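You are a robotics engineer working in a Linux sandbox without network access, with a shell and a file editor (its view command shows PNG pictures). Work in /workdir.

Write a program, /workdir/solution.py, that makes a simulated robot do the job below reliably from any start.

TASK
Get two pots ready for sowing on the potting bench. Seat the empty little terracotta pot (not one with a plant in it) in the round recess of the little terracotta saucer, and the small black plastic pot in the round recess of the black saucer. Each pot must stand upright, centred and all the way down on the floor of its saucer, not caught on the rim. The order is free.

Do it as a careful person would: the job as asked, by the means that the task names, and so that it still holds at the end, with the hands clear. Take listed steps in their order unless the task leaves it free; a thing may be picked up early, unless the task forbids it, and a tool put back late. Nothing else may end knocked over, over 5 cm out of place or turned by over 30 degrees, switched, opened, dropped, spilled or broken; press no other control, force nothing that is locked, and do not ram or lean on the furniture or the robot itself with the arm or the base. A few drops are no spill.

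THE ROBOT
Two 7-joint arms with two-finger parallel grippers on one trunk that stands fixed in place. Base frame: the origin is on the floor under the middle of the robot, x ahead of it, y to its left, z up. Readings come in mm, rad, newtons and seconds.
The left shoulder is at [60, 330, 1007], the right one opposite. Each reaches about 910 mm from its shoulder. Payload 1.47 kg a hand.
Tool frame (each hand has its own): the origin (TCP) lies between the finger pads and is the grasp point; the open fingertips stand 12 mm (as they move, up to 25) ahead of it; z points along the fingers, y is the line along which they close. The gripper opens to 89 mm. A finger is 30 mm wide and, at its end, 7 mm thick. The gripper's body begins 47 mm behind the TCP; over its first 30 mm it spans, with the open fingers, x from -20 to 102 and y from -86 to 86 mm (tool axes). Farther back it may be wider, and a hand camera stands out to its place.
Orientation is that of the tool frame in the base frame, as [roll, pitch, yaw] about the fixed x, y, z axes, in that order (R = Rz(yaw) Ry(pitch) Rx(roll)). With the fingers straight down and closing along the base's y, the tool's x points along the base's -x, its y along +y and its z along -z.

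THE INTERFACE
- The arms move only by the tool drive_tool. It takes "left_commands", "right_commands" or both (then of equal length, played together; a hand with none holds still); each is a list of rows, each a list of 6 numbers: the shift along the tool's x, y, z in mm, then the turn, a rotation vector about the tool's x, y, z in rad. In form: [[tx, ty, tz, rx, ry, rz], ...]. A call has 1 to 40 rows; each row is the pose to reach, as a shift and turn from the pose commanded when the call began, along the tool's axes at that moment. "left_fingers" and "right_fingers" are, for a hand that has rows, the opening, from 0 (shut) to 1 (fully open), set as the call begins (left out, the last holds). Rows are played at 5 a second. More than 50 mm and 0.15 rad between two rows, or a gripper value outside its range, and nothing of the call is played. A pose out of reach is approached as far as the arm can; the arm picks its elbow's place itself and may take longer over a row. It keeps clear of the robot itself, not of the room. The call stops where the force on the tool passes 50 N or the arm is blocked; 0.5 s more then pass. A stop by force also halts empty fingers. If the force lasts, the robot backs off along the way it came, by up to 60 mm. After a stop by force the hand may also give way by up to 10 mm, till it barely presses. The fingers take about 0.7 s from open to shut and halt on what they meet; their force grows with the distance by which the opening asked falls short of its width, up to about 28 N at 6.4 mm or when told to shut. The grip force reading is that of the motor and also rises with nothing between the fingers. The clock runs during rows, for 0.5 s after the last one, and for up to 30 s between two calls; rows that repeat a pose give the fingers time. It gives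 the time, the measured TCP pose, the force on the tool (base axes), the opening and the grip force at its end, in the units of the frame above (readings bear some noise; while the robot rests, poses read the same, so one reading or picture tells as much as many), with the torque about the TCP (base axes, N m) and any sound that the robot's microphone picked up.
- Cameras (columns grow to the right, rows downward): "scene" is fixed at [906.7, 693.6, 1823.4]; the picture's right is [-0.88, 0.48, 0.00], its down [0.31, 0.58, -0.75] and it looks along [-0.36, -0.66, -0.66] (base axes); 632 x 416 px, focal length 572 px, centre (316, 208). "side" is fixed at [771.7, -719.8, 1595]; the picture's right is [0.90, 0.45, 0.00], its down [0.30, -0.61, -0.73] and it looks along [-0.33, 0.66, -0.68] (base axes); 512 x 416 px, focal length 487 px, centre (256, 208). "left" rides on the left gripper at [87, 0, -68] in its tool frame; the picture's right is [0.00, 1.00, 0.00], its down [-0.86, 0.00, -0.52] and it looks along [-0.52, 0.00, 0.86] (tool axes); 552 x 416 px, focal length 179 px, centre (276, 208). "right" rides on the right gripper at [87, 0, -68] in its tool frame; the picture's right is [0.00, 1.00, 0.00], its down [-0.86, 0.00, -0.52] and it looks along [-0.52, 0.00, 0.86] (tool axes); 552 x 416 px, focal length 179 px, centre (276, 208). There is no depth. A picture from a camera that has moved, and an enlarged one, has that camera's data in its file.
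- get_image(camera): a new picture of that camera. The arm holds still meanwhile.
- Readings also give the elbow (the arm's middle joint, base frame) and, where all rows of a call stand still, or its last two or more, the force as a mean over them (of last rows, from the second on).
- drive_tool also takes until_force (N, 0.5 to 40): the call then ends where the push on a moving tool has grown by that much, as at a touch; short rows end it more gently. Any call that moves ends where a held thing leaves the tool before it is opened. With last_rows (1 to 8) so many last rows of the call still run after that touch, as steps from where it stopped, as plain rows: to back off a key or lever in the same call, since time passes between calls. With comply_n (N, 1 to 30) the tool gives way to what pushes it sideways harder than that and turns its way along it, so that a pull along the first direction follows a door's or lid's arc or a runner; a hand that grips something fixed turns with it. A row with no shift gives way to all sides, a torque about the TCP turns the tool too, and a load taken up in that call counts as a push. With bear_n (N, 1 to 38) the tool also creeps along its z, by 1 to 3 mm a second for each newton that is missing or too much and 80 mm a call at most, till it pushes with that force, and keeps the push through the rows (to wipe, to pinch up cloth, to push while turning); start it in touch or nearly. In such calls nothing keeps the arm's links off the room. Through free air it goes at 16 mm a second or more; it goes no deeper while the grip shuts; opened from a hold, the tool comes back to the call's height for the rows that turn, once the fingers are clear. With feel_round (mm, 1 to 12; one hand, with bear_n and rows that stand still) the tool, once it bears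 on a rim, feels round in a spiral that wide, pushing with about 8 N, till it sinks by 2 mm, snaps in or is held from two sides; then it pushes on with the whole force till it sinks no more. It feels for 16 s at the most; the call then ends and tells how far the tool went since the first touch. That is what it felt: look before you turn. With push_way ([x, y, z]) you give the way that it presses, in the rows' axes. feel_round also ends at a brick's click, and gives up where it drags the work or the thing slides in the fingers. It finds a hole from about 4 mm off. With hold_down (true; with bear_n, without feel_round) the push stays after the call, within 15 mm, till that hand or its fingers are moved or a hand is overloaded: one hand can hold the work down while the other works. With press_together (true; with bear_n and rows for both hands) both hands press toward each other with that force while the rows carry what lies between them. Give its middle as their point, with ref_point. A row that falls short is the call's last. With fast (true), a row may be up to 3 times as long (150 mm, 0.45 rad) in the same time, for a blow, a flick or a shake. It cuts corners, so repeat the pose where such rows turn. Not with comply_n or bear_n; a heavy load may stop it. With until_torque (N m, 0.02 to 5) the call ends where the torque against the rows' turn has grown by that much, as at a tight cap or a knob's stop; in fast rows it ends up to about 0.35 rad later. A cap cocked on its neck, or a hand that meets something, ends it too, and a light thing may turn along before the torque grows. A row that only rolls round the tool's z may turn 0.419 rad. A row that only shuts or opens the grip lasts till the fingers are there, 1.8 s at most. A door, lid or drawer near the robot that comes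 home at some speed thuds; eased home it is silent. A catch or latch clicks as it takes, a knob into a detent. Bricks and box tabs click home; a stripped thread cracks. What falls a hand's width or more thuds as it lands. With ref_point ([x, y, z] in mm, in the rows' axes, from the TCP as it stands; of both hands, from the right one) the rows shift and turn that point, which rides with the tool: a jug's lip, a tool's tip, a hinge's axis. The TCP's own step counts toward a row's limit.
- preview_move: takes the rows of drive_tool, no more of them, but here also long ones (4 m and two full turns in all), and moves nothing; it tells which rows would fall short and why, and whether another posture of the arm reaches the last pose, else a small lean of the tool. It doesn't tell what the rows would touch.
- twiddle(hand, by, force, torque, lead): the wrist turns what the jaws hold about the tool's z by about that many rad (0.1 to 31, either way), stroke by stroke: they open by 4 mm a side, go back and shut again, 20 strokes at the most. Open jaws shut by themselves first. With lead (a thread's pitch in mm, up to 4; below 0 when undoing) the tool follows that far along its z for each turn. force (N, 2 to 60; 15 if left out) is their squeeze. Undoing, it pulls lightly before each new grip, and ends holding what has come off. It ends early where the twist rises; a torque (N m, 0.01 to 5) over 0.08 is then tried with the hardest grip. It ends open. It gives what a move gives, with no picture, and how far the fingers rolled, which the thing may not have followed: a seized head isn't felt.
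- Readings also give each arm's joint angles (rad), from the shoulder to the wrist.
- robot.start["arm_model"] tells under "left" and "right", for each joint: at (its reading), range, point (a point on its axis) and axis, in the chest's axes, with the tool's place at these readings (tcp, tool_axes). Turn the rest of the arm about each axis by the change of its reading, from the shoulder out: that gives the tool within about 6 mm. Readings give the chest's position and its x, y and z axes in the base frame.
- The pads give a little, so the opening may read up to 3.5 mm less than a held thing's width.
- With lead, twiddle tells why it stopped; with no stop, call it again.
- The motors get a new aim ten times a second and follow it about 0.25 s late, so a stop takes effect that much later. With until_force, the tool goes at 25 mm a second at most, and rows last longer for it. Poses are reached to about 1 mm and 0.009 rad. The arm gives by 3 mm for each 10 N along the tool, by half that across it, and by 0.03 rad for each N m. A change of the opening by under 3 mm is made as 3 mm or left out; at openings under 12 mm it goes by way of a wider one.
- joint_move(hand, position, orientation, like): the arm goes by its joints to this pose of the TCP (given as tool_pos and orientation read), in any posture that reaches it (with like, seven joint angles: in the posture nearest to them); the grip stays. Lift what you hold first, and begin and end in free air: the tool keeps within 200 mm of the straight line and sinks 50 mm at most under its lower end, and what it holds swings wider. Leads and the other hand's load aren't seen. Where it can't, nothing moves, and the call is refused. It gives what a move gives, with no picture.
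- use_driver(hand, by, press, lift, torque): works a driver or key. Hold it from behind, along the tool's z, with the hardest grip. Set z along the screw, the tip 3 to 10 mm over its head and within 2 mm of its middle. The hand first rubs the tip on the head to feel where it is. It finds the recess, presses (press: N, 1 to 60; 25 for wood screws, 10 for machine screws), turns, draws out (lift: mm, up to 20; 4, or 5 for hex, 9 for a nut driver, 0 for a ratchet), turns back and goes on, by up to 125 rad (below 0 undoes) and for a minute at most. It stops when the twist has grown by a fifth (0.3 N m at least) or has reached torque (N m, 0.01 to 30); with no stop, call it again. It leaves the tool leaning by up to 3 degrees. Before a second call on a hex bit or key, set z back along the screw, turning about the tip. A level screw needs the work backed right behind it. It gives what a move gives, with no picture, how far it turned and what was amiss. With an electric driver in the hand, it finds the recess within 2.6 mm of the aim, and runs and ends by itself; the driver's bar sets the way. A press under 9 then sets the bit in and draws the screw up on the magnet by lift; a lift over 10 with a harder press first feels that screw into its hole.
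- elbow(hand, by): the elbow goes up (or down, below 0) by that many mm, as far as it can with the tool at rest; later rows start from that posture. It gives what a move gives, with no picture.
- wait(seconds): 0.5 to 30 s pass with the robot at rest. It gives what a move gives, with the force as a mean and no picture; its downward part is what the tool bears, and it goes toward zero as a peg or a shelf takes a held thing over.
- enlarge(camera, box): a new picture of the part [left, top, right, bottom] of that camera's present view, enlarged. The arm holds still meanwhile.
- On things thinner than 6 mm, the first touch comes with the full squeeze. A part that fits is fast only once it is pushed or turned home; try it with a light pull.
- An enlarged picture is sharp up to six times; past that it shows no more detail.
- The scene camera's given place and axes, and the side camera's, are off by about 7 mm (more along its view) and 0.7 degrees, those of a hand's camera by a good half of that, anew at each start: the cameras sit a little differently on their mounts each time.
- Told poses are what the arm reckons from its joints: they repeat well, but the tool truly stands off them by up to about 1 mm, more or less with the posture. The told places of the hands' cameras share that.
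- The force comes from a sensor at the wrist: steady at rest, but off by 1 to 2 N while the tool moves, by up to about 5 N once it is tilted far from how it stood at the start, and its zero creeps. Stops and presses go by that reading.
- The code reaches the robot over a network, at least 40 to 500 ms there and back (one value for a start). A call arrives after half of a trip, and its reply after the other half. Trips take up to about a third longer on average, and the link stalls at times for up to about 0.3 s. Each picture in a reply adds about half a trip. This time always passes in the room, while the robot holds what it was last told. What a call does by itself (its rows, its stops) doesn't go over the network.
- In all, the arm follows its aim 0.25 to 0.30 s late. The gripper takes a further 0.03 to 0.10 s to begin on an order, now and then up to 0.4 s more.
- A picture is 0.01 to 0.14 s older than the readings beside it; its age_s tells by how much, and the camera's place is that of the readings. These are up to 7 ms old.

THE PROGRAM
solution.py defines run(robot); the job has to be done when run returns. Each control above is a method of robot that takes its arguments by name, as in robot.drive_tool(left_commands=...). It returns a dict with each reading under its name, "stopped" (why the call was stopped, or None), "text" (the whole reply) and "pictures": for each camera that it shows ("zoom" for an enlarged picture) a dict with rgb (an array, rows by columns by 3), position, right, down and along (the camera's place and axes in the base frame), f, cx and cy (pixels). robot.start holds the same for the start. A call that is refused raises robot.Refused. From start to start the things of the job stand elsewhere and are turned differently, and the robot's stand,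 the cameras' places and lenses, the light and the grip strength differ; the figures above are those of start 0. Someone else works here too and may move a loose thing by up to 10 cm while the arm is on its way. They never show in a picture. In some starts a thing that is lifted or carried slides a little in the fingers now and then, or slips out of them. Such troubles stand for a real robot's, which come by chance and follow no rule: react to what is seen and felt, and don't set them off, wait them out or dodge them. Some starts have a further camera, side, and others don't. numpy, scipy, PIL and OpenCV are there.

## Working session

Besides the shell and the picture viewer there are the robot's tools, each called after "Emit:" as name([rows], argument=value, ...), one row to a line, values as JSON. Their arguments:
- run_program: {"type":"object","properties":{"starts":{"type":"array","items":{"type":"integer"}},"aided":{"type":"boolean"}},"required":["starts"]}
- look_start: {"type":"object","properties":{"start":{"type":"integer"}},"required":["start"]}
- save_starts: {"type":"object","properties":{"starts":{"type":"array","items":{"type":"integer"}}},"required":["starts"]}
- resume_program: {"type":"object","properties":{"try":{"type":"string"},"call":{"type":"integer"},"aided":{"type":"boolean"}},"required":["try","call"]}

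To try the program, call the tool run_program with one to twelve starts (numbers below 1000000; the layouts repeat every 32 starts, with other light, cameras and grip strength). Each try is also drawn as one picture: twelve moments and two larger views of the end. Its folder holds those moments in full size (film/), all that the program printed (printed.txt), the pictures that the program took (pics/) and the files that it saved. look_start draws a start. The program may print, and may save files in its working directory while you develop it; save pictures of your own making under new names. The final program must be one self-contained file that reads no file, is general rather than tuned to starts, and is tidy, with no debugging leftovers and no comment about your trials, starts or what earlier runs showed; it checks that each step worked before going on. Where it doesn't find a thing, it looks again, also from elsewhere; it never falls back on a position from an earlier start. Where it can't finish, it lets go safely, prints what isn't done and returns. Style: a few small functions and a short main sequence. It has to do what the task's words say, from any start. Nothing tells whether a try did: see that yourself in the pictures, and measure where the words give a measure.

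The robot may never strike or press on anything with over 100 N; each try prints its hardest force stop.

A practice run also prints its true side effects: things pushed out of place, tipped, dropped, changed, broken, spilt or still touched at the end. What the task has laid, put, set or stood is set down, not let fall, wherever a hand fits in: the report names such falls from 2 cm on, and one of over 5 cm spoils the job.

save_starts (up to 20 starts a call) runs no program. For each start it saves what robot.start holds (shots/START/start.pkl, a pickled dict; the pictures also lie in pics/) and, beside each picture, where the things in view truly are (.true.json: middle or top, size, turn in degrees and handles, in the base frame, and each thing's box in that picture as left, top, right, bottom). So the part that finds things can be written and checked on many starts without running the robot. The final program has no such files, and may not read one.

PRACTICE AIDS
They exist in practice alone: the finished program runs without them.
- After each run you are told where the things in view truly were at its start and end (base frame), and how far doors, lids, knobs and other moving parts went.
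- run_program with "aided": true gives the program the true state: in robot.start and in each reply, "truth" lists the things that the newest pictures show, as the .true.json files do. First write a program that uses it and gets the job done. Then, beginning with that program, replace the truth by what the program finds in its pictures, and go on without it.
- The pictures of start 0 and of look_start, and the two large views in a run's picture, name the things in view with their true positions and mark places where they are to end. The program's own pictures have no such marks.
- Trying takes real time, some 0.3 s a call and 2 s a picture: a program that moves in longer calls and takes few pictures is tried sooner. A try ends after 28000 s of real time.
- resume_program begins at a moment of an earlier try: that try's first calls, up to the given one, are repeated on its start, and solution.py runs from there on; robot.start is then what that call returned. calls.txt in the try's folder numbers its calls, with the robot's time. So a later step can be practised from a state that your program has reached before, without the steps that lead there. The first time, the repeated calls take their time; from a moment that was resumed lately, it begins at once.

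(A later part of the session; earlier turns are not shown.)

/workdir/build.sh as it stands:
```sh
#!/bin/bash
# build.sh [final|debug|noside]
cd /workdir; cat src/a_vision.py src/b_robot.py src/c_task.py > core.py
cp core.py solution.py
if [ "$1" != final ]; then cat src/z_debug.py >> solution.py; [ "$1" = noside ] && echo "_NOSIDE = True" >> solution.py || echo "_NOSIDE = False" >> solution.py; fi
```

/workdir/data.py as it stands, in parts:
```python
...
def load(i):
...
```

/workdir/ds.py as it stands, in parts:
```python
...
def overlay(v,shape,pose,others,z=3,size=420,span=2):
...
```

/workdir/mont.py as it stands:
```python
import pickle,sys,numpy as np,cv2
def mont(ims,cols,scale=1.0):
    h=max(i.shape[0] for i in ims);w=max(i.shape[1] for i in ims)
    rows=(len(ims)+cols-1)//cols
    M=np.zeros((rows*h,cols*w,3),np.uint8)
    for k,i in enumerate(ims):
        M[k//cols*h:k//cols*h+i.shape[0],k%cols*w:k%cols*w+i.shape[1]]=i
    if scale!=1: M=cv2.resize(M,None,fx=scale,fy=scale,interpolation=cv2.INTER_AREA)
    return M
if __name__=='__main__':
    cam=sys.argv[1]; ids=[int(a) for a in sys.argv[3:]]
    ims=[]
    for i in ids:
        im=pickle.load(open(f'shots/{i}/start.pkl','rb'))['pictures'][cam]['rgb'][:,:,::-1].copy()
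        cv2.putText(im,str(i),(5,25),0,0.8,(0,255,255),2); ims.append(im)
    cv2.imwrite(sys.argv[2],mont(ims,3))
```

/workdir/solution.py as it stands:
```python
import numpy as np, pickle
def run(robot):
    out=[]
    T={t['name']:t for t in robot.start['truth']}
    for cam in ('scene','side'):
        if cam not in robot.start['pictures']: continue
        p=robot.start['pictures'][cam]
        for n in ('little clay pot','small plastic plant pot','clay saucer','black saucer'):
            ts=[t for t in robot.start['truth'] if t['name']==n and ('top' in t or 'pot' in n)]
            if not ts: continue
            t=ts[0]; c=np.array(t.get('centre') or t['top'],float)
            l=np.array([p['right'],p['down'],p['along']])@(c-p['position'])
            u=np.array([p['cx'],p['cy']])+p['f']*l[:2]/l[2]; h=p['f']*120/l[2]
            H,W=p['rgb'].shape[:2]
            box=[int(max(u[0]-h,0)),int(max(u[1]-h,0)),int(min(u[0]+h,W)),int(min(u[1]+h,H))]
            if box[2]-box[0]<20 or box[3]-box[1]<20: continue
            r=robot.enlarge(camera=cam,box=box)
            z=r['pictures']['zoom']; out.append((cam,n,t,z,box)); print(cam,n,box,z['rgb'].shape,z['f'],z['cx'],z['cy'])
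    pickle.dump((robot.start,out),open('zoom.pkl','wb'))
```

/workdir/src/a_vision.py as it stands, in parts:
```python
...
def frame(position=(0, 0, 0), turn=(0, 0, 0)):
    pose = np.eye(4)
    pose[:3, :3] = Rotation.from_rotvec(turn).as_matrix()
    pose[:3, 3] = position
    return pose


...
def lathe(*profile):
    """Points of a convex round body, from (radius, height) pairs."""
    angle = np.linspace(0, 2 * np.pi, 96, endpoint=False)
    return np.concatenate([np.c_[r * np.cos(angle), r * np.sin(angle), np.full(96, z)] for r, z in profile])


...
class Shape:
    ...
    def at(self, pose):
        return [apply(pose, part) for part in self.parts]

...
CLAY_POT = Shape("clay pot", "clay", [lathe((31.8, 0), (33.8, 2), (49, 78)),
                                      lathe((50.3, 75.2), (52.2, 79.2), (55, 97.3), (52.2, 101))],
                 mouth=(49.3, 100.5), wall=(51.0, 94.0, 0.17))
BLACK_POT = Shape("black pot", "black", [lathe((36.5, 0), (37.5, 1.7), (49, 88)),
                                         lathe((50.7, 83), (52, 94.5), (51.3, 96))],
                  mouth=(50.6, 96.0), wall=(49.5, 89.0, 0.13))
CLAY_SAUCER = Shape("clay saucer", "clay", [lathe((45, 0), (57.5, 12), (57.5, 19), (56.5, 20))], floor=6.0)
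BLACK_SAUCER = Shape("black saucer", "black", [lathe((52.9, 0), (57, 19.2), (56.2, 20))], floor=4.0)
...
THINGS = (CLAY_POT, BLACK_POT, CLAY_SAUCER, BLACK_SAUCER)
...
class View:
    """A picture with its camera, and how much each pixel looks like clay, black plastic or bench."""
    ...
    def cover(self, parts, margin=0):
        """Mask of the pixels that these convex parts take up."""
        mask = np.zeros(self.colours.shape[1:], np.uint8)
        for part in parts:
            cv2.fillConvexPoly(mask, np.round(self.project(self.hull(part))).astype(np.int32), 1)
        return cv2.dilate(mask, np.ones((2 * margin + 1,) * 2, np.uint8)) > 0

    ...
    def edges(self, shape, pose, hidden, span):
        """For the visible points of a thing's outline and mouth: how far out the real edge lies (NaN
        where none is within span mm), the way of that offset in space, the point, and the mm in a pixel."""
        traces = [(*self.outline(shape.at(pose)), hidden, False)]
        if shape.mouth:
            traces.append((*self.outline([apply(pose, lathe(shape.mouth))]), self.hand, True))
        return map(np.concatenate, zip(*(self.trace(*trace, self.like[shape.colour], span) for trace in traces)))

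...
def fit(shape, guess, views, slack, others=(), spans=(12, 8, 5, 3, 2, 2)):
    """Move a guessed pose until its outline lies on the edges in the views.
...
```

Emit:
run_program(starts=[0,1,3,5,6,8,9,10], aided=true)

```text
start 0: the program ran to its end; ended at 4 s after 8 calls; force stops 0; side effects: none; picture: runs/007_start0/film.png
truly, at the start (base frame, mm): little clay pot middle [528.0, 93.0, 930.0], turned -63.0 degrees; clay saucer top [551.0, -387.0, 886.0], turned 177.0 degrees; small plastic plant pot middle [747.0, -242.0, 928.0], turned -85.0 degrees; black saucer top [652.0, -84.0, 884.0], turned 152.0 degrees; black saucer middle [652.0, -84.0, 890.0], turned 152.0 degrees; white measuring bowl middle [600.0, 340.0, 906.0], turned 0.0 degrees; little clay saucer middle [551.0, -387.0, 890.0], turned 177.0 degrees
truly, at the end (base frame, mm): little clay pot middle [528.0, 93.0, 930.0], turned -63.0 degrees; clay saucer top [551.0, -387.0, 886.0], turned 177.0 degrees; small plastic plant pot middle [747.0, -242.0, 928.0], turned -85.0 degrees; black saucer top [652.0, -84.0, 884.0], turned 152.0 degrees; black saucer middle [652.0, -84.0, 890.0], turned 152.0 degrees; white measuring bowl middle [600.0, 340.0, 906.0], turned 0.0 degrees; little clay saucer middle [551.0, -387.0, 890.0], turned 177.0 degrees
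scene little clay pot [278, 250, 401, 372] (416, 632, 3) 1948.6 235.9 -143.2
scene small plastic plant pot [124, 189, 232, 298] (416, 632, 3) 2181.0 842.7 72.5
scene clay saucer [190, 147, 284, 241] (416, 632, 3) 2529.1 665.6 270.0
scene black saucer [191, 233, 303, 345] (416, 632, 3) 2122.6 572.3 -92.9
side little clay pot [266, 116, 376, 226] (416, 512, 3) 1841.1 10.2 347.9
side small plastic plant pot [300, 252, 450, 403] (416, 512, 3) 1341.2 -71.8 -121.2
side clay saucer [149, 290, 300, 416] (416, 512, 3) 1607.3 360.0 -270.7
side black saucer [284, 196, 409, 321] (416, 512, 3) 1620.2 -45.2 39.9

start 1: the program ran to its end; ended at 2 s after 8 calls; force stops 0; side effects: none; picture: runs/007_start1/film.png
truly, at the start (base frame, mm): little clay pot middle [327.0, 443.0, 930.0], turned -4.0 degrees; clay saucer top [716.0, 273.0, 886.0], turned 33.0 degrees; small plastic plant pot middle [669.0, 536.0, 928.0], turned 24.0 degrees; black saucer top [419.0, 306.0, 884.0], turned -42.0 degrees; black saucer middle [419.0, 306.0, 890.0], turned -42.0 degrees; yellow bowl of vinegar middle [381.0, 706.0, 910.0], turned 45.0 degrees; funnel middle [579.0, 677.0, 942.0], turned -45.0 degrees; plant food pump middle [418.0, 842.0, 1114.0], slid to -0.0 (shut 0.0, open 13.0); white measuring bowl middle [149.0, 700.0, 906.0], turned 45.0 degrees; liquid plant food middle [430.0, 854.0, 985.0], turned 45.0 degrees
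truly, at the end (base frame, mm): little clay pot middle [327.0, 443.0, 930.0], turned -4.0 degrees; clay saucer top [716.0, 273.0, 886.0], turned 33.0 degrees; small plastic plant pot middle [669.0, 536.0, 928.0], turned 24.0 degrees; black saucer top [419.0, 306.0, 884.0], turned -42.0 degrees; black saucer middle [419.0, 306.0, 890.0], turned -42.0 degrees; yellow bowl of vinegar middle [381.0, 706.0, 910.0], turned 45.0 degrees; funnel middle [579.0, 677.0, 942.0], turned -45.0 degrees; plant food pump middle [418.0, 842.0, 1114.0], slid to -0.0 (shut 0.0, open 13.0); white measuring bowl middle [149.0, 700.0, 906.0], turned 45.0 degrees; liquid plant food middle [430.0, 854.0, 985.0], turned 45.0 degrees
truly, parts that move: plant food pump slides from 0 (shut) to 13 (open) mm: -0 at the start, -0 to -0 on the way, -0 at the end
scene little clay pot [252, 84, 374, 205] (416, 632, 3) 1772.5 326.3 426.3
scene small plastic plant pot [418, 153, 552, 287] (416, 632, 3) 1600.6 -208.7 170.7
scene clay saucer [335, 274, 483, 416] (416, 632, 3) 1510.4 43.5 -193.4
scene black saucer [232, 163, 360, 291] (416, 632, 3) 1675.6 381.0 146.2
side little clay pot [243, 153, 320, 231] (416, 512, 3) 3047.9 120.0 293.3
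side small plastic plant pot [286, 243, 373, 331] (416, 512, 3) 2701.5 -91.5 -165.5
side clay saucer [192, 273, 280, 361] (416, 512, 3) 2701.5 350.5 -307.3
side black saucer [200, 189, 279, 267] (416, 512, 3) 3047.9 344.0 101.3

start 3: the program ran to its end; ended at 1 s after 8 calls; force stops 0; side effects: none; picture: runs/007_start3/film.png
truly, at the start (base frame, mm): little clay pot middle [546.0, 69.0, 930.0], turned 114.0 degrees; clay saucer top [672.0, -314.0, 886.0], turned -26.0 degrees; small plastic plant pot middle [763.0, -45.0, 928.0], turned -72.0 degrees; black saucer top [574.0, -122.0, 884.0], turned 55.0 degrees; scrubbing brush middle [599.0, 553.0, 922.0], turned -70.0 degrees; black saucer middle [574.0, -122.0, 890.0], turned 55.0 degrees; white measuring bowl middle [600.0, 340.0, 906.0], turned 0.0 degrees; little clay saucer middle [672.0, -314.0, 890.0], turned -26.0 degrees
truly, at the end (base frame, mm): little clay pot middle [546.0, 69.0, 930.0], turned 114.0 degrees; clay saucer top [672.0, -314.0, 886.0], turned -26.0 degrees; small plastic plant pot middle [763.0, -45.0, 928.0], turned -72.0 degrees; black saucer top [574.0, -122.0, 884.0], turned 55.0 degrees; scrubbing brush middle [599.0, 553.0, 922.0], turned -70.0 degrees; black saucer middle [574.0, -122.0, 890.0], turned 55.0 degrees; white measuring bowl middle [600.0, 340.0, 906.0], turned 0.0 degrees; little clay saucer middle [672.0, -314.0, 890.0], turned -26.0 degrees
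scene little clay pot [216, 178, 328, 291] (416, 632, 3) 1817.1 478.0 110.4
scene small plastic plant pot [106, 171, 216, 281] (416, 632, 3) 1866.6 902.2 139.9
scene clay saucer [139, 113, 229, 204] (416, 632, 3) 2256.4 919.4 434.3
scene black saucer [190, 147, 288, 245] (416, 632, 3) 2095.2 642.9 258.9
side little clay pot [207, 100, 321, 213] (416, 512, 3) 1759.6 226.5 397.6
side small plastic plant pot [299, 159, 423, 284] (416, 512, 3) 1590.7 -93.4 163.1
side clay saucer [217, 284, 357, 416] (416, 512, 3) 1506.3 158.3 -239.5
side black saucer [195, 186, 317, 308] (416, 512, 3) 1629.8 256.0 75.0

start 5: the program ran to its end; ended at 2 s after 8 calls; force stops 0; side effects: none; picture: runs/007_start5/film.png
truly, at the start (base frame, mm): little clay pot middle [522.0, 177.0, 930.0], turned -116.0 degrees; clay saucer top [576.0, -350.0, 886.0], turned 67.0 degrees; small plastic plant pot middle [764.0, -106.0, 928.0], turned 31.0 degrees; black saucer top [526.0, -149.0, 884.0], turned -10.0 degrees; black saucer middle [526.0, -149.0, 890.0], turned -10.0 degrees; little clay saucer middle [576.0, -350.0, 890.0], turned 67.0 degrees; white measuring bowl middle [600.0, 340.0, 906.0], turned 0.0 degrees
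truly, at the end (base frame, mm): little clay pot middle [522.0, 177.0, 930.0], turned -116.0 degrees; clay saucer top [576.0, -350.0, 886.0], turned 67.0 degrees; small plastic plant pot middle [764.0, -106.0, 928.0], turned 31.0 degrees; black saucer top [526.0, -149.0, 884.0], turned -10.0 degrees; black saucer middle [526.0, -149.0, 890.0], turned -10.0 degrees; little clay saucer middle [576.0, -350.0, 890.0], turned 67.0 degrees; white measuring bowl middle [600.0, 340.0, 906.0], turned 0.0 degrees
scene little clay pot [306, 249, 479, 416] (416, 632, 3) 1423.6 125.4 -102.1
scene small plastic plant pot [49, 233, 216, 399] (416, 632, 3) 1432.1 775.9 -62.7
scene clay saucer [98, 149, 223, 275] (416, 632, 3) 1886.8 829.4 194.8
scene black saucer [178, 183, 314, 319] (416, 632, 3) 1748.0 530.1 76.5
side little clay pot [225, 248, 317, 340] (416, 512, 3) 2584.1 188.2 -180.9
side small plastic plant pot [120, 204, 203, 287] (416, 512, 3) 2864.3 729.6 20.0
side clay saucer [171, 164, 243, 236] (416, 512, 3) 3301.9 539.1 254.2
side black saucer [198, 195, 276, 272] (416, 512, 3) 3087.5 358.6 70.2

start 6: the program ran to its end; ended at 1 s after 8 calls; force stops 0; side effects: none; picture: runs/007_start6/film.png
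truly, at the start (base frame, mm): little clay pot middle [608.0, 113.0, 930.0], turned -101.0 degrees; clay saucer top [700.0, -352.0, 886.0], turned 178.0 degrees; small plastic plant pot middle [538.0, -295.0, 928.0], turned 145.0 degrees; black saucer top [701.0, -197.0, 884.0], turned -94.0 degrees; scrubbing brush middle [599.0, 503.0, 922.0], turned -70.0 degrees; white measuring bowl middle [600.0, 290.0, 906.0], turned 0.0 degrees
truly, at the end (base frame, mm): little clay pot middle [608.0, 113.0, 930.0], turned -101.0 degrees; clay saucer top [700.0, -352.0, 886.0], turned 178.0 degrees; small plastic plant pot middle [538.0, -295.0, 928.0], turned 145.0 degrees; black saucer top [701.0, -197.0, 884.0], turned -94.0 degrees; scrubbing brush middle [599.0, 503.0, 922.0], turned -70.0 degrees; white measuring bowl middle [600.0, 290.0, 906.0], turned 0.0 degrees
scene little clay pot [355, 152, 444, 240] (416, 632, 3) 1772.6 -78.7 264.7
scene small plastic plant pot [236, 243, 348, 354] (416, 632, 3) 1405.3 405.9 -131.2
scene clay saucer [283, 310, 404, 416] (416, 632, 3) 1471.6 208.1 -400.3
scene black saucer [324, 256, 432, 364] (416, 632, 3) 1444.4 77.2 -184.9
side little clay pot [282, 169, 360, 246] (416, 512, 3) 3087.5 -95.2 210.7
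side small plastic plant pot [194, 247, 284, 337] (416, 512, 3) 2641.5 334.6 -180.3
side clay saucer [238, 294, 331, 387] (416, 512, 3) 2556.3 128.5 -384.7
side black saucer [265, 255, 352, 342] (416, 512, 3) 2732.6 5.0 -224.7

start 8: the program ran to its end; ended at 1 s after 8 calls; force stops 0; side effects: none; picture: runs/007_start8/film.png
truly, at the start (base frame, mm): little clay pot middle [762.0, 30.0, 930.0], turned -177.0 degrees; clay saucer top [527.0, -375.0, 886.0], turned -108.0 degrees; small plastic plant pot middle [822.0, -308.0, 928.0], turned -6.0 degrees; black saucer top [832.0, -105.0, 884.0], turned 90.0 degrees; little clay saucer middle [527.0, -375.0, 890.0], turned -108.0 degrees; white measuring bowl middle [600.0, 340.0, 906.0], turned 0.0 degrees
truly, at the end (base frame, mm): little clay pot middle [762.0, 30.0, 930.0], turned -177.0 degrees; clay saucer top [527.0, -375.0, 886.0], turned -108.0 degrees; small plastic plant pot middle [822.0, -308.0, 928.0], turned -6.0 degrees; black saucer top [832.0, -105.0, 884.0], turned 90.0 degrees; little clay saucer middle [527.0, -375.0, 890.0], turned -108.0 degrees; white measuring bowl middle [600.0, 340.0, 906.0], turned 0.0 degrees
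scene little clay pot [150, 270, 307, 416] (416, 632, 3) 1327.5 565.3 -176.7
scene small plastic plant pot [123, 148, 242, 267] (416, 632, 3) 1628.7 782.7 209.7
scene clay saucer [264, 128, 369, 233] (416, 632, 3) 1845.9 314.0 317.0
scene black saucer [117, 235, 252, 370] (416, 632, 3) 1435.7 721.2 -83.2
side little clay pot [267, 105, 372, 210] (416, 512, 3) 1809.0 4.4 408.1
side small plastic plant pot [343, 201, 477, 335] (416, 512, 3) 1417.5 -222.1 21.7
side clay saucer [184, 272, 329, 416] (416, 512, 3) 1319.0 254.6 -184.9
side black saucer [312, 152, 423, 263] (416, 512, 3) 1711.2 -161.9 209.9

start 9: the program ran to its end; ended at 3 s after 8 calls; force stops 0; side effects: none; picture: runs/007_start9/film.png
truly, at the start (base frame, mm): little clay pot middle [532.0, 234.0, 930.0], turned 75.0 degrees; clay saucer top [779.0, -301.0, 886.0], turned 49.0 degrees; small plastic plant pot middle [717.0, -27.0, 928.0], turned 20.0 degrees; black saucer top [528.0, 4.0, 884.0], turned 9.0 degrees; black saucer middle [528.0, 4.0, 890.0], turned 9.0 degrees; white measuring bowl middle [600.0, 390.0, 906.0], turned 0.0 degrees
truly, at the end (base frame, mm): little clay pot middle [532.0, 234.0, 930.0], turned 75.0 degrees; clay saucer top [779.0, -301.0, 886.0], turned 49.0 degrees; small plastic plant pot middle [717.0, -27.0, 928.0], turned 20.0 degrees; black saucer top [528.0, 4.0, 884.0], turned 9.0 degrees; black saucer middle [528.0, 4.0, 890.0], turned 9.0 degrees; white measuring bowl middle [600.0, 390.0, 906.0], turned 0.0 degrees
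scene little clay pot [227, 274, 371, 416] (416, 632, 3) 1319.4 365.8 -193.4
scene small plastic plant pot [141, 178, 258, 295] (416, 632, 3) 1601.3 730.2 106.7
scene clay saucer [139, 119, 234, 214] (416, 632, 3) 1972.1 883.1 389.7
scene black saucer [236, 197, 351, 311] (416, 632, 3) 1643.4 398.1 40.1
side little clay pot [289, 239, 408, 357] (416, 512, 3) 2014.7 -70.1 -109.3
side small plastic plant pot [139, 219, 253, 333] (416, 512, 3) 2085.4 474.9 -40.1
side clay saucer [50, 185, 153, 287] (416, 512, 3) 2330.7 886.1 93.8
side black saucer [217, 198, 321, 303] (416, 512, 3) 2264.1 204.5 39.6

start 10: the program ran to its end; ended at 1 s after 8 calls; force stops 0; side effects: none; picture: runs/007_start10/film.png
truly, at the start (base frame, mm): little clay pot middle [556.0, 147.0, 930.0], turned 110.0 degrees; clay saucer top [547.0, -339.0, 886.0], turned 127.0 degrees; small plastic plant pot middle [811.0, -247.0, 928.0], turned 83.0 degrees; black saucer top [561.0, -138.0, 884.0], turned 23.0 degrees; little clay saucer middle [547.0, -339.0, 890.0], turned 127.0 degrees; black saucer middle [561.0, -138.0, 890.0], turned 23.0 degrees
truly, at the end (base frame, mm): little clay pot middle [556.0, 147.0, 930.0], turned 110.0 degrees; clay saucer top [547.0, -339.0, 886.0], turned 127.0 degrees; small plastic plant pot middle [811.0, -247.0, 928.0], turned 83.0 degrees; black saucer top [561.0, -138.0, 884.0], turned 23.0 degrees; little clay saucer middle [547.0, -339.0, 890.0], turned 127.0 degrees; black saucer middle [561.0, -138.0, 890.0], turned 23.0 degrees
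scene little clay pot [200, 279, 353, 416] (416, 632, 3) 1483.0 435.9 -215.6
scene small plastic plant pot [147, 120, 256, 230] (416, 632, 3) 1847.0 749.0 332.8
scene clay saucer [274, 123, 378, 226] (416, 632, 3) 1972.6 275.6 343.3
scene black saucer [247, 180, 364, 298] (416, 632, 3) 1721.8 353.0 98.7
side little clay pot [288, 246, 422, 380] (416, 512, 3) 1485.0 -51.3 -118.0
side small plastic plant pot [29, 245, 161, 378] (416, 512, 3) 1496.2 759.6 -115.7
side clay saucer [105, 165, 211, 271] (416, 512, 3) 1877.3 640.6 168.8
side black saucer [169, 204, 283, 319] (416, 512, 3) 1730.4 364.5 14.5
```

```bash
cd /workdir && ./build.sh debug && cat > zs.py <<'E'
from ds import *
SH={'little clay pot':CLAY_POT,'small plastic plant pot':BLACK_POT,'clay saucer':CLAY_SAUCER,'black saucer':BLACK_SAUCER}
def zooms():
    for d in sorted(glob.glob('runs/007_*')):
        st,out=pickle.load(open(d+'/zoom.pkl','rb'))
        P={SH[n]:frame(list((t.get('centre') or t['top'])[:2])+[880]) for cam,n,t,z,box in out}
        for cam,n,t,z,box in out:
            v=View(z); v.rgb=z['rgb']; s=SH[n]
            oth=[p for o in P if o is not s for p in o.at(P[o])]
            yield d,cam,s,P[s],v,oth,t
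if __name__=='__main__':
    ims={}
    for d,cam,s,p0,v,oth,t in zooms():
        p,q=fit(s,p0,[v],(20,.01,.001),oth,(30,20,12,8,5,3,2,2))
        print(d[-6:],cam,s.name,p[:3,3]-p0[:3,3],round(q,2),end=' | ' if s is not BLACK_SAUCER else '\n')
        ims.setdefault(s,[]).append(overlay(v,s,p,oth,span=3,size=400))
    cv2.imwrite('v/a.png',mont([i for s in THINGS for i in ims[s][0:16:5]],4))
E
python zs.py
```

```text
start0 scene clay pot [-2.8 -5.7  0. ] 1.0 | start0 scene black pot [-4.5 -9.4  0. ] 0.88 | start0 scene clay saucer [ -7.4 -13.9   0. ] 0.53 | start0 scene black saucer [-3.9 -7.6 -0. ] 1.0
start0 side clay pot [-2.1 -3.  -0. ] 1.0 | start0 side black pot [-1.1 -0.3  0. ] 0.92 | start0 side clay saucer [-0.1 -1.5  0. ] 0.78 | start0 side black saucer [-1.6 -1.4 -0. ] 1.0
start1 scene clay pot [ 2.6 -7.  -0. ] 0.86 | start1 scene black pot [ -0.6 -14.7  -0. ] 0.77 | start1 scene clay saucer [ -6.  -10.6   0. ] 0.98 | start1 scene black saucer [-2.2 -5.7 -0. ] 0.69
start1 side clay pot [-1.2 -3.8 -0. ] 1.0 | start1 side black pot [-2.2 -4.5  0. ] 0.9 | start1 side clay saucer [-3.8 -4.7  0. ] 0.84 | start1 side black saucer [-1.9 -4.  -0. ] 0.99
tart10 scene clay pot [-7.  -4.1  0. ] 0.73 | tart10 scene black pot [-6.7 -8.   0. ] 0.87 | tart10 scene clay saucer [-10.   -7.4  -0. ] 0.78 | tart10 scene black saucer [-8.9 -7.   0. ] 1.0
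tart10 side clay pot [-2.4  0.9  0. ] 0.7 | tart10 side black pot [ 0.6 -2.9  0. ] 0.69 | tart10 side clay saucer [-5.6 -6.8  0. ] 0.55 | tart10 side black saucer [-2.5 -2.4  0. ] 1.0
start3 scene clay pot [-3.5  9.2 -0. ] 0.75 | start3 scene black pot [-7.9 10.8 -0. ] 0.8 | start3 scene clay saucer [-8.  17.5 -0. ] 0.93 | start3 scene black saucer [-5.  15.6 -0. ] 0.61
start3 side clay pot [  6.1 -14.5  -0. ] 1.0 | start3 side black pot [  4.3 -12.8  -0. ] 0.89 | start3 side clay saucer [ 3.6 -9.8  0. ] 0.91 | start3 side black saucer [  5.4 -12.6  -0. ] 0.78
start5 scene clay pot [ 8.6  5.4 -0. ] 0.67 | start5 scene black pot [ 5.9  8.6 -0. ] 0.84 | start5 scene clay saucer [10.9 14.2  0. ] 0.93 | start5 scene black saucer [ 9.5  9.9 -0. ] 0.52
start5 side clay pot [0.4 4.3 0. ] 1.0 | start5 side black pot [0.1 4.4 0. ] 0.92 | start5 side clay saucer [-0.4  4.1  0. ] 0.82 | start5 side black saucer [ 0.   5.2 -0. ] 1.0
start6 scene clay pot [  1.6 -12.5  -0. ] 0.64 | start6 scene black pot [ 3.8 -5.  -0. ] 0.86 | start6 scene clay saucer [ 2.7 -3.4  0. ] 0.98 | start6 scene black saucer [ 2.1 -7.3 -0. ] 0.59
start6 side clay pot [ 7.9 13.   0. ] 1.0 | start6 side black pot [ 5.2 11.4  0. ] 0.93 | start6 side clay saucer [ 4.8 11.8  0. ] 0.61 | start6 side black saucer [ 6.2 10.7  0. ] 1.0
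start8 scene clay pot [0.3 7.1 0. ] 1.0 | start8 scene black pot [3.2 5.2 0. ] 0.85 | start8 scene clay saucer [2.5 4.7 0. ] 0.48 | start8 scene black saucer [1.9 6.7 0. ] 0.99
start8 side clay pot [-2.4  1.5  0. ] 1.0 | start8 side black pot [-3.2  0.5  0. ] 0.89 | start8 side clay saucer [-3.5  1.2  0. ] 0.65 | start8 side black saucer [-3.   0.7 -0. ] 0.99
start9 scene clay pot [-0.5  2.1 -0. ] 1.0 | start9 scene black pot [-0.3  5.7 -0. ] 0.96 | start9 scene clay saucer [0.1 9.2 0. ] 0.84 | start9 scene black saucer [ 0.3  3.5 -0. ] 0.98
start9 side clay pot [-2.1  4.4  0. ] 1.0 | start9 side black pot [-1.1  5.5  0. ] 0.91 | start9 side clay saucer [-0.4  6.4  0. ] 0.86 | start9 side black saucer [-1.8  4.8 -0. ] 0.99
```

View /workdir/v/a.png

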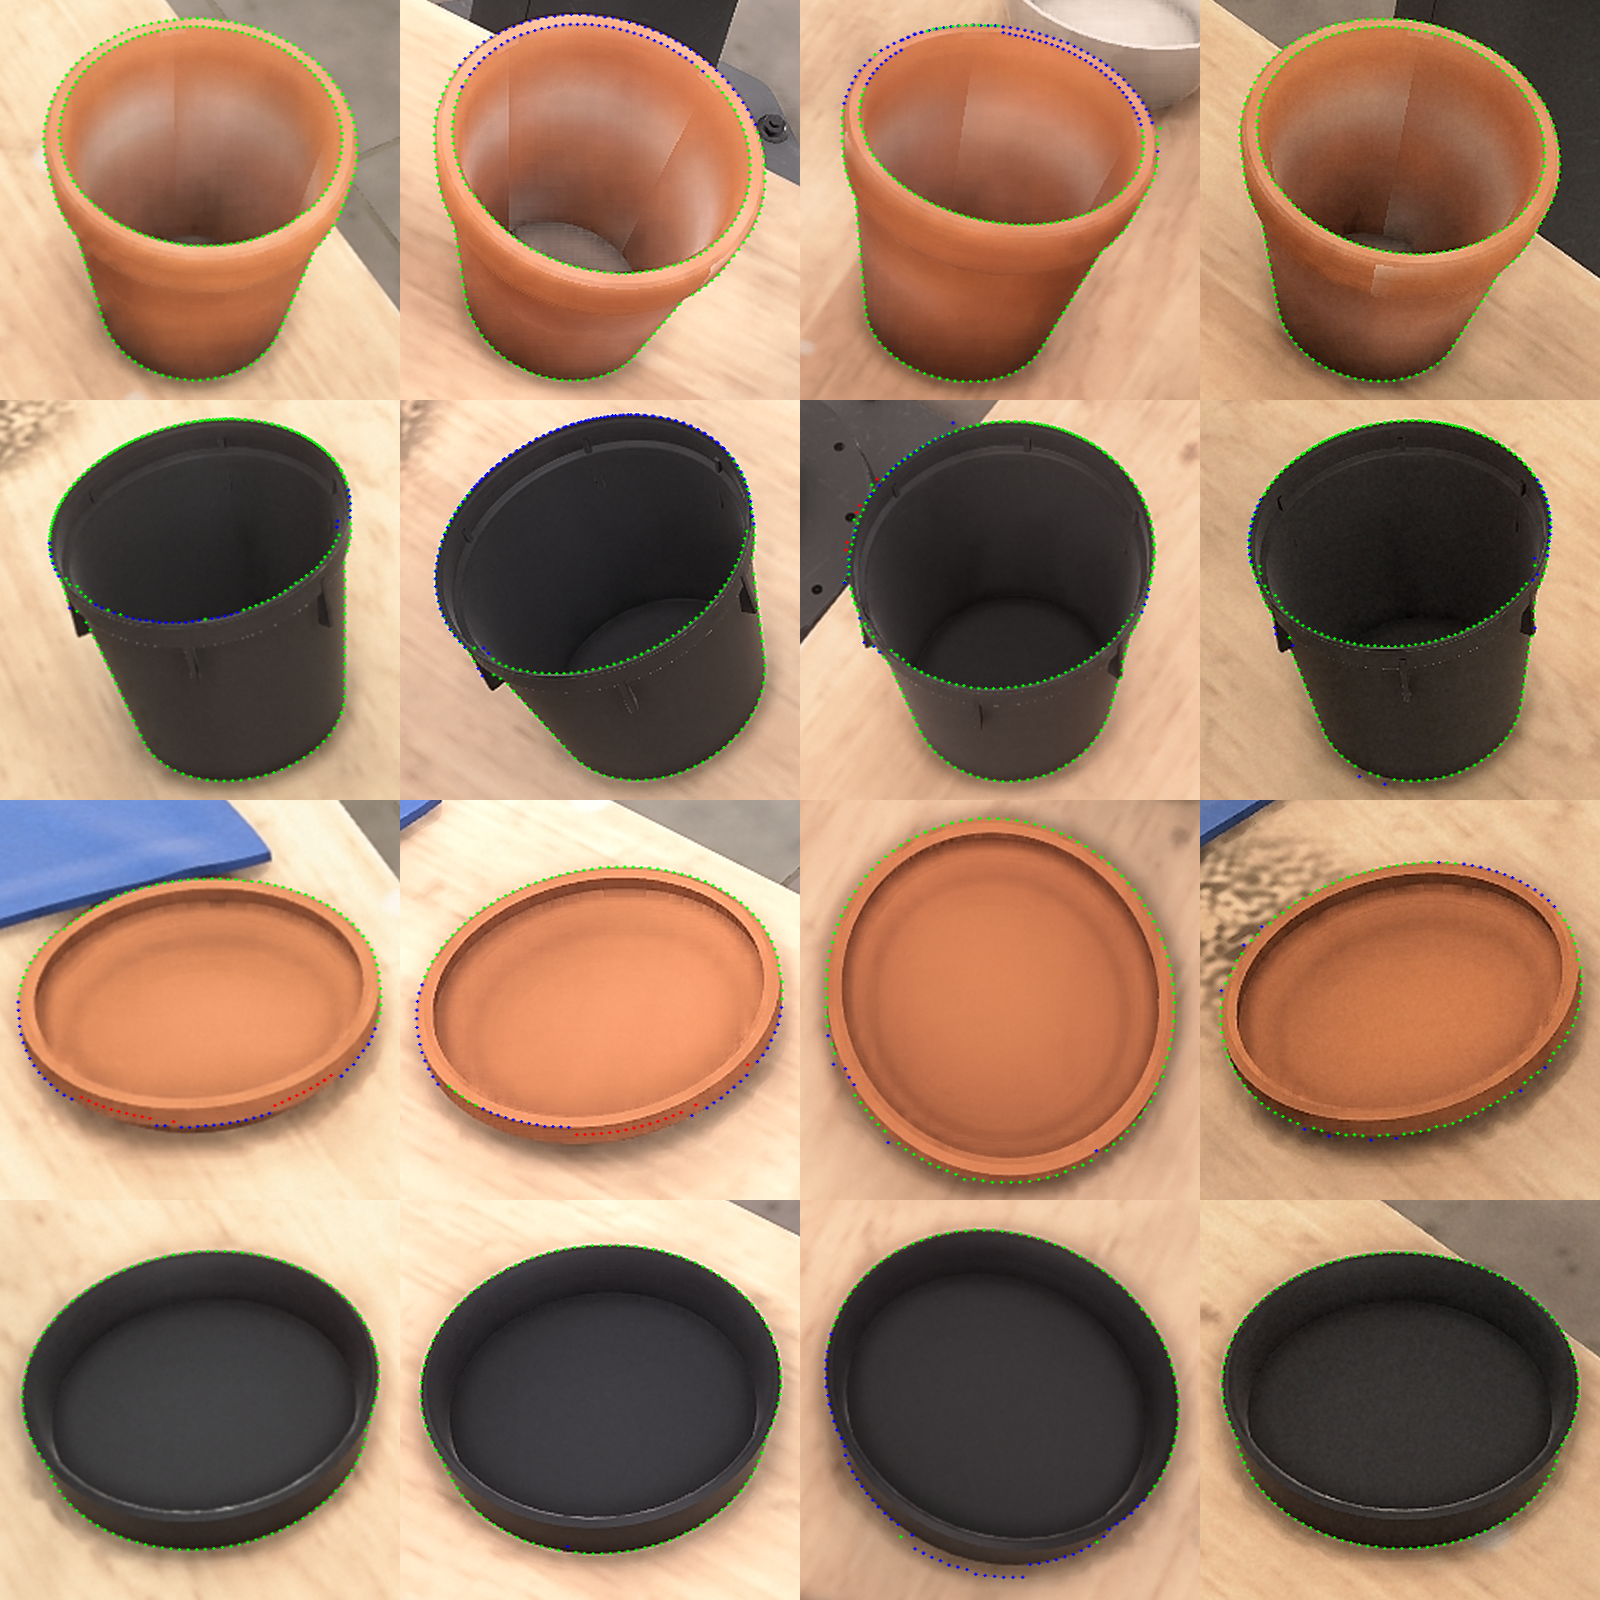

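```bash
cd /workdir && cat > zs2.py <<'E'
from zs import *
Z=list(zooms())
for d,cam,s,p0,v,oth,t in Z:
    p,q=fit(s,p0,[v],(40,40,.001),oth,(30,20,12,8,5,3,2,2,2))
    e=p[:3,3]-p0[:3,3]; ray=p0[:3,3]-v.eye; 
    print(d[-3:],cam,s.name,f"{e@ray/norm(ray)**2*100:.1f}%",round(q,2),end=' | ' if s is not BLACK_SAUCER else '\n')
E
python zs2.py
```

```text
rt0 scene clay pot 0.3% 1.0 | rt0 scene black pot 0.3% 0.88 | rt0 scene clay saucer -7.8% 0.6 | rt0 scene black saucer 0.5% 1.0
rt0 side clay pot 0.1% 1.0 | rt0 side black pot -0.2% 0.98 | rt0 side clay saucer -1.0% 0.99 | rt0 side black saucer 0.4% 0.99
rt1 scene clay pot 0.8% 1.0 | rt1 scene black pot 0.1% 0.95 | rt1 scene clay saucer -0.4% 0.98 | rt1 scene black saucer 1.1% 1.0
rt1 side clay pot 0.1% 1.0 | rt1 side black pot -0.4% 0.91 | rt1 side clay saucer -0.9% 0.98 | rt1 side black saucer 0.3% 0.99
t10 scene clay pot -1.0% 1.0 | t10 scene black pot -0.7% 0.94 | t10 scene clay saucer -1.8% 0.88 | t10 scene black saucer -0.5% 1.0
t10 side clay pot -1.1% 1.0 | t10 side black pot -1.1% 0.97 | t10 side clay saucer -5.6% 0.68 | t10 side black saucer -0.7% 1.0
rt3 scene clay pot 0.7% 1.0 | rt3 scene black pot 0.6% 0.97 | rt3 scene clay saucer -6.2% 0.72 | rt3 scene black saucer 1.3% 0.95
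rt3 side clay pot 0.0% 1.0 | rt3 side black pot -0.6% 0.89 | rt3 side clay saucer -1.1% 0.96 | rt3 side black saucer 0.4% 0.98
rt5 scene clay pot 0.5% 1.0 | rt5 scene black pot 0.2% 0.93 | rt5 scene clay saucer -6.9% 0.63 | rt5 scene black saucer 1.2% 1.0
rt5 side clay pot -0.2% 1.0 | rt5 side black pot -0.2% 0.92 | rt5 side clay saucer -1.8% 0.97 | rt5 side black saucer 0.4% 1.0
rt6 scene clay pot 0.7% 1.0 | rt6 scene black pot 0.2% 0.92 | rt6 scene clay saucer -0.3% 0.96 | rt6 scene black saucer 1.1% 0.99
rt6 side clay pot -0.0% 1.0 | rt6 side black pot -0.2% 0.95 | rt6 side clay saucer -4.5% 0.78 | rt6 side black saucer 0.3% 1.0
rt8 scene clay pot -0.8% 0.99 | rt8 scene black pot -1.0% 0.95 | rt8 scene clay saucer -1.8% 0.88 | rt8 scene black saucer -3.1% 0.83
rt8 side clay pot -0.1% 1.0 | rt8 side black pot -0.4% 0.93 | rt8 side clay saucer -1.4% 1.0 | rt8 side black saucer 0.2% 1.0
rt9 scene clay pot 0.1% 1.0 | rt9 scene black pot -0.0% 0.94 | rt9 scene clay saucer -7.1% 0.68 | rt9 scene black saucer 0.6% 0.99
rt9 side clay pot -0.2% 1.0 | rt9 side black pot -0.5% 0.91 | rt9 side clay saucer -1.3% 0.98 | rt9 side black saucer 0.0% 1.0
```

```bash
cd /workdir && cat > zs3.py <<'E'
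from zs import *
from scipy.optimize import least_squares
Z=list(zooms()); V=[]
for d,cam,s,p0,v,oth,t in Z:
    if s is CLAY_POT:
        p,q=fit(s,p0,[v],(40,40,.001),oth,(30,20,12,8,5,3,2,2,2)); e=p[:3,3]-p0[:3,3]
    if s is CLAY_SAUCER:
        v.eye=v.eye-e; V.append((v,p0,oth,t))
def mk(x): return Shape('s','clay',[lathe((x[0],0),(x[1],x[2])),lathe((x[3],x[2]),(x[4],18.5),(x[4]-1,20))],mouth=(x[5],20))
x=np.array([42,52,11,57,57.7,53.2]); P=[p for v,p,o,t in V]
for it in range(6):
    s=mk(x); J=[];R=[];Q=[]
    for k,(v,p0,oth,t) in enumerate(V):
        P[k],q=fit(s,P[k],[v],(10,.01,.001),oth,(12,8,5,3,2,2) if it<2 else (3,2,2)); Q.append(round(q,2))
        off,way,pts,gr=v.edges(s,P[k],v.cover(oth,3),2.5); ok=~np.isnan(off)
        loc=pts-P[k][:3,3]; rad=loc.copy(); rad[:,2]=0; r=norm(rad,axis=1); rad/=r[:,None]; wr=(way*rad).sum(1); wz=way[:,2]; z=loc[:,2]
        mouth=(abs(r-x[5])<.3)&(z>19.9); base=(z<x[2]-.01)|((r<x[1]+.2)&(z<x[2]+.1)); band=~mouth&~base
        a=np.clip(z/x[2],0,1); b=np.clip((z-x[2])/(18.5-x[2]),0,1)
        j=np.c_[base*(1-a)*wr,base*a*wr,(base*a+band*(1-b))*wz,band*(1-b)*wr,band*b*wr,mouth*wr]
        n=np.zeros((len(off),2*len(V))); n[:,2*k:2*k+2]=way[:,:2]
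        J.append(np.c_[j,n][ok]); R.append(off[ok])
    J=np.concatenate(J);R=np.concatenate(R); w=1/(1+(R/.7)**2)**2
    d=np.linalg.solve(J.T*w@J+np.eye(J.shape[1])*.5,J.T*w@R); x=x+d[:6]; print(x.round(2).tolist(),Q,np.median(abs(R)).round(2))
cv2.imwrite('v/a.png',mont([overlay(V[k][0],s,P[k],V[k][2],span=3,size=400) for k in (0,1,2,4,6,7,9,12)],4))
E
python zs3.py
```

```text
[41.7, 53.25, 12.19, 57.83, 58.25, 53.05] [np.float64(0.76), np.float64(0.85), np.float64(0.94), np.float64(0.94), np.float64(0.84), np.float64(0.82), np.float64(0.95), np.float64(0.82), np.float64(0.81), np.float64(0.85), np.float64(0.77), np.float64(0.86), np.float64(0.88), np.float64(0.87), np.float64(0.79), np.float64(0.98)] 0.38
[41.21, 53.71, 12.58, 58.05, 58.47, 52.99] [np.float64(0.81), np.float64(1.0), np.float64(1.0), np.float64(0.99), np.float64(0.88), np.float64(0.99), np.float64(0.98), np.float64(0.98), np.float64(0.9), np.float64(0.86), np.float64(0.99), np.float64(0.98), np.float64(0.94), np.float64(1.0), np.float64(0.95), np.float64(0.98)] 0.23
[40.95, 53.99, 12.67, 58.07, 58.57, 52.97] [np.float64(0.87), np.float64(1.0), np.float64(0.99), np.float64(1.0), np.float64(0.88), np.float64(0.98), np.float64(0.98), np.float64(0.98), np.float64(0.9), np.float64(0.86), np.float64(1.0), np.float64(0.97), np.float64(0.94), np.float64(1.0), np.float64(0.95), np.float64(0.98)] 0.19
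[40.8, 54.26, 12.71, 58.05, 58.62, 52.96] [np.float64(0.91), np.float64(1.0), np.float64(0.99), np.float64(1.0), np.float64(0.88), np.float64(0.98), np.float64(0.99), np.float64(0.98), np.float64(0.89), np.float64(0.86), np.float64(1.0), np.float64(0.96), np.float64(0.94), np.float64(1.0), np.float64(0.95), np.float64(0.99)] 0.18
[40.73, 54.5, 12.7, 58.02, 58.64, 52.96] [np.float64(0.92), np.float64(1.0), np.float64(1.0), np.float64(1.0), np.float64(0.89), np.float64(0.98), np.float64(0.99), np.float64(0.98), np.float64(0.89), np.float64(0.85), np.float64(1.0), np.float64(0.97), np.float64(0.94), np.float64(1.0), np.float64(0.95), np.float64(0.99)] 0.18
[40.72, 54.74, 12.69, 58.0, 58.65, 52.96] [np.float64(0.92), np.float64(1.0), np.float64(1.0), np.float64(1.0), np.float64(0.89), np.float64(0.99), np.float64(0.99), np.float64(0.98), np.float64(0.9), np.float64(0.86), np.float64(1.0), np.float64(0.98), np.float64(0.95), np.float64(1.0), np.float64(0.95), np.float64(0.99)] 0.17
```

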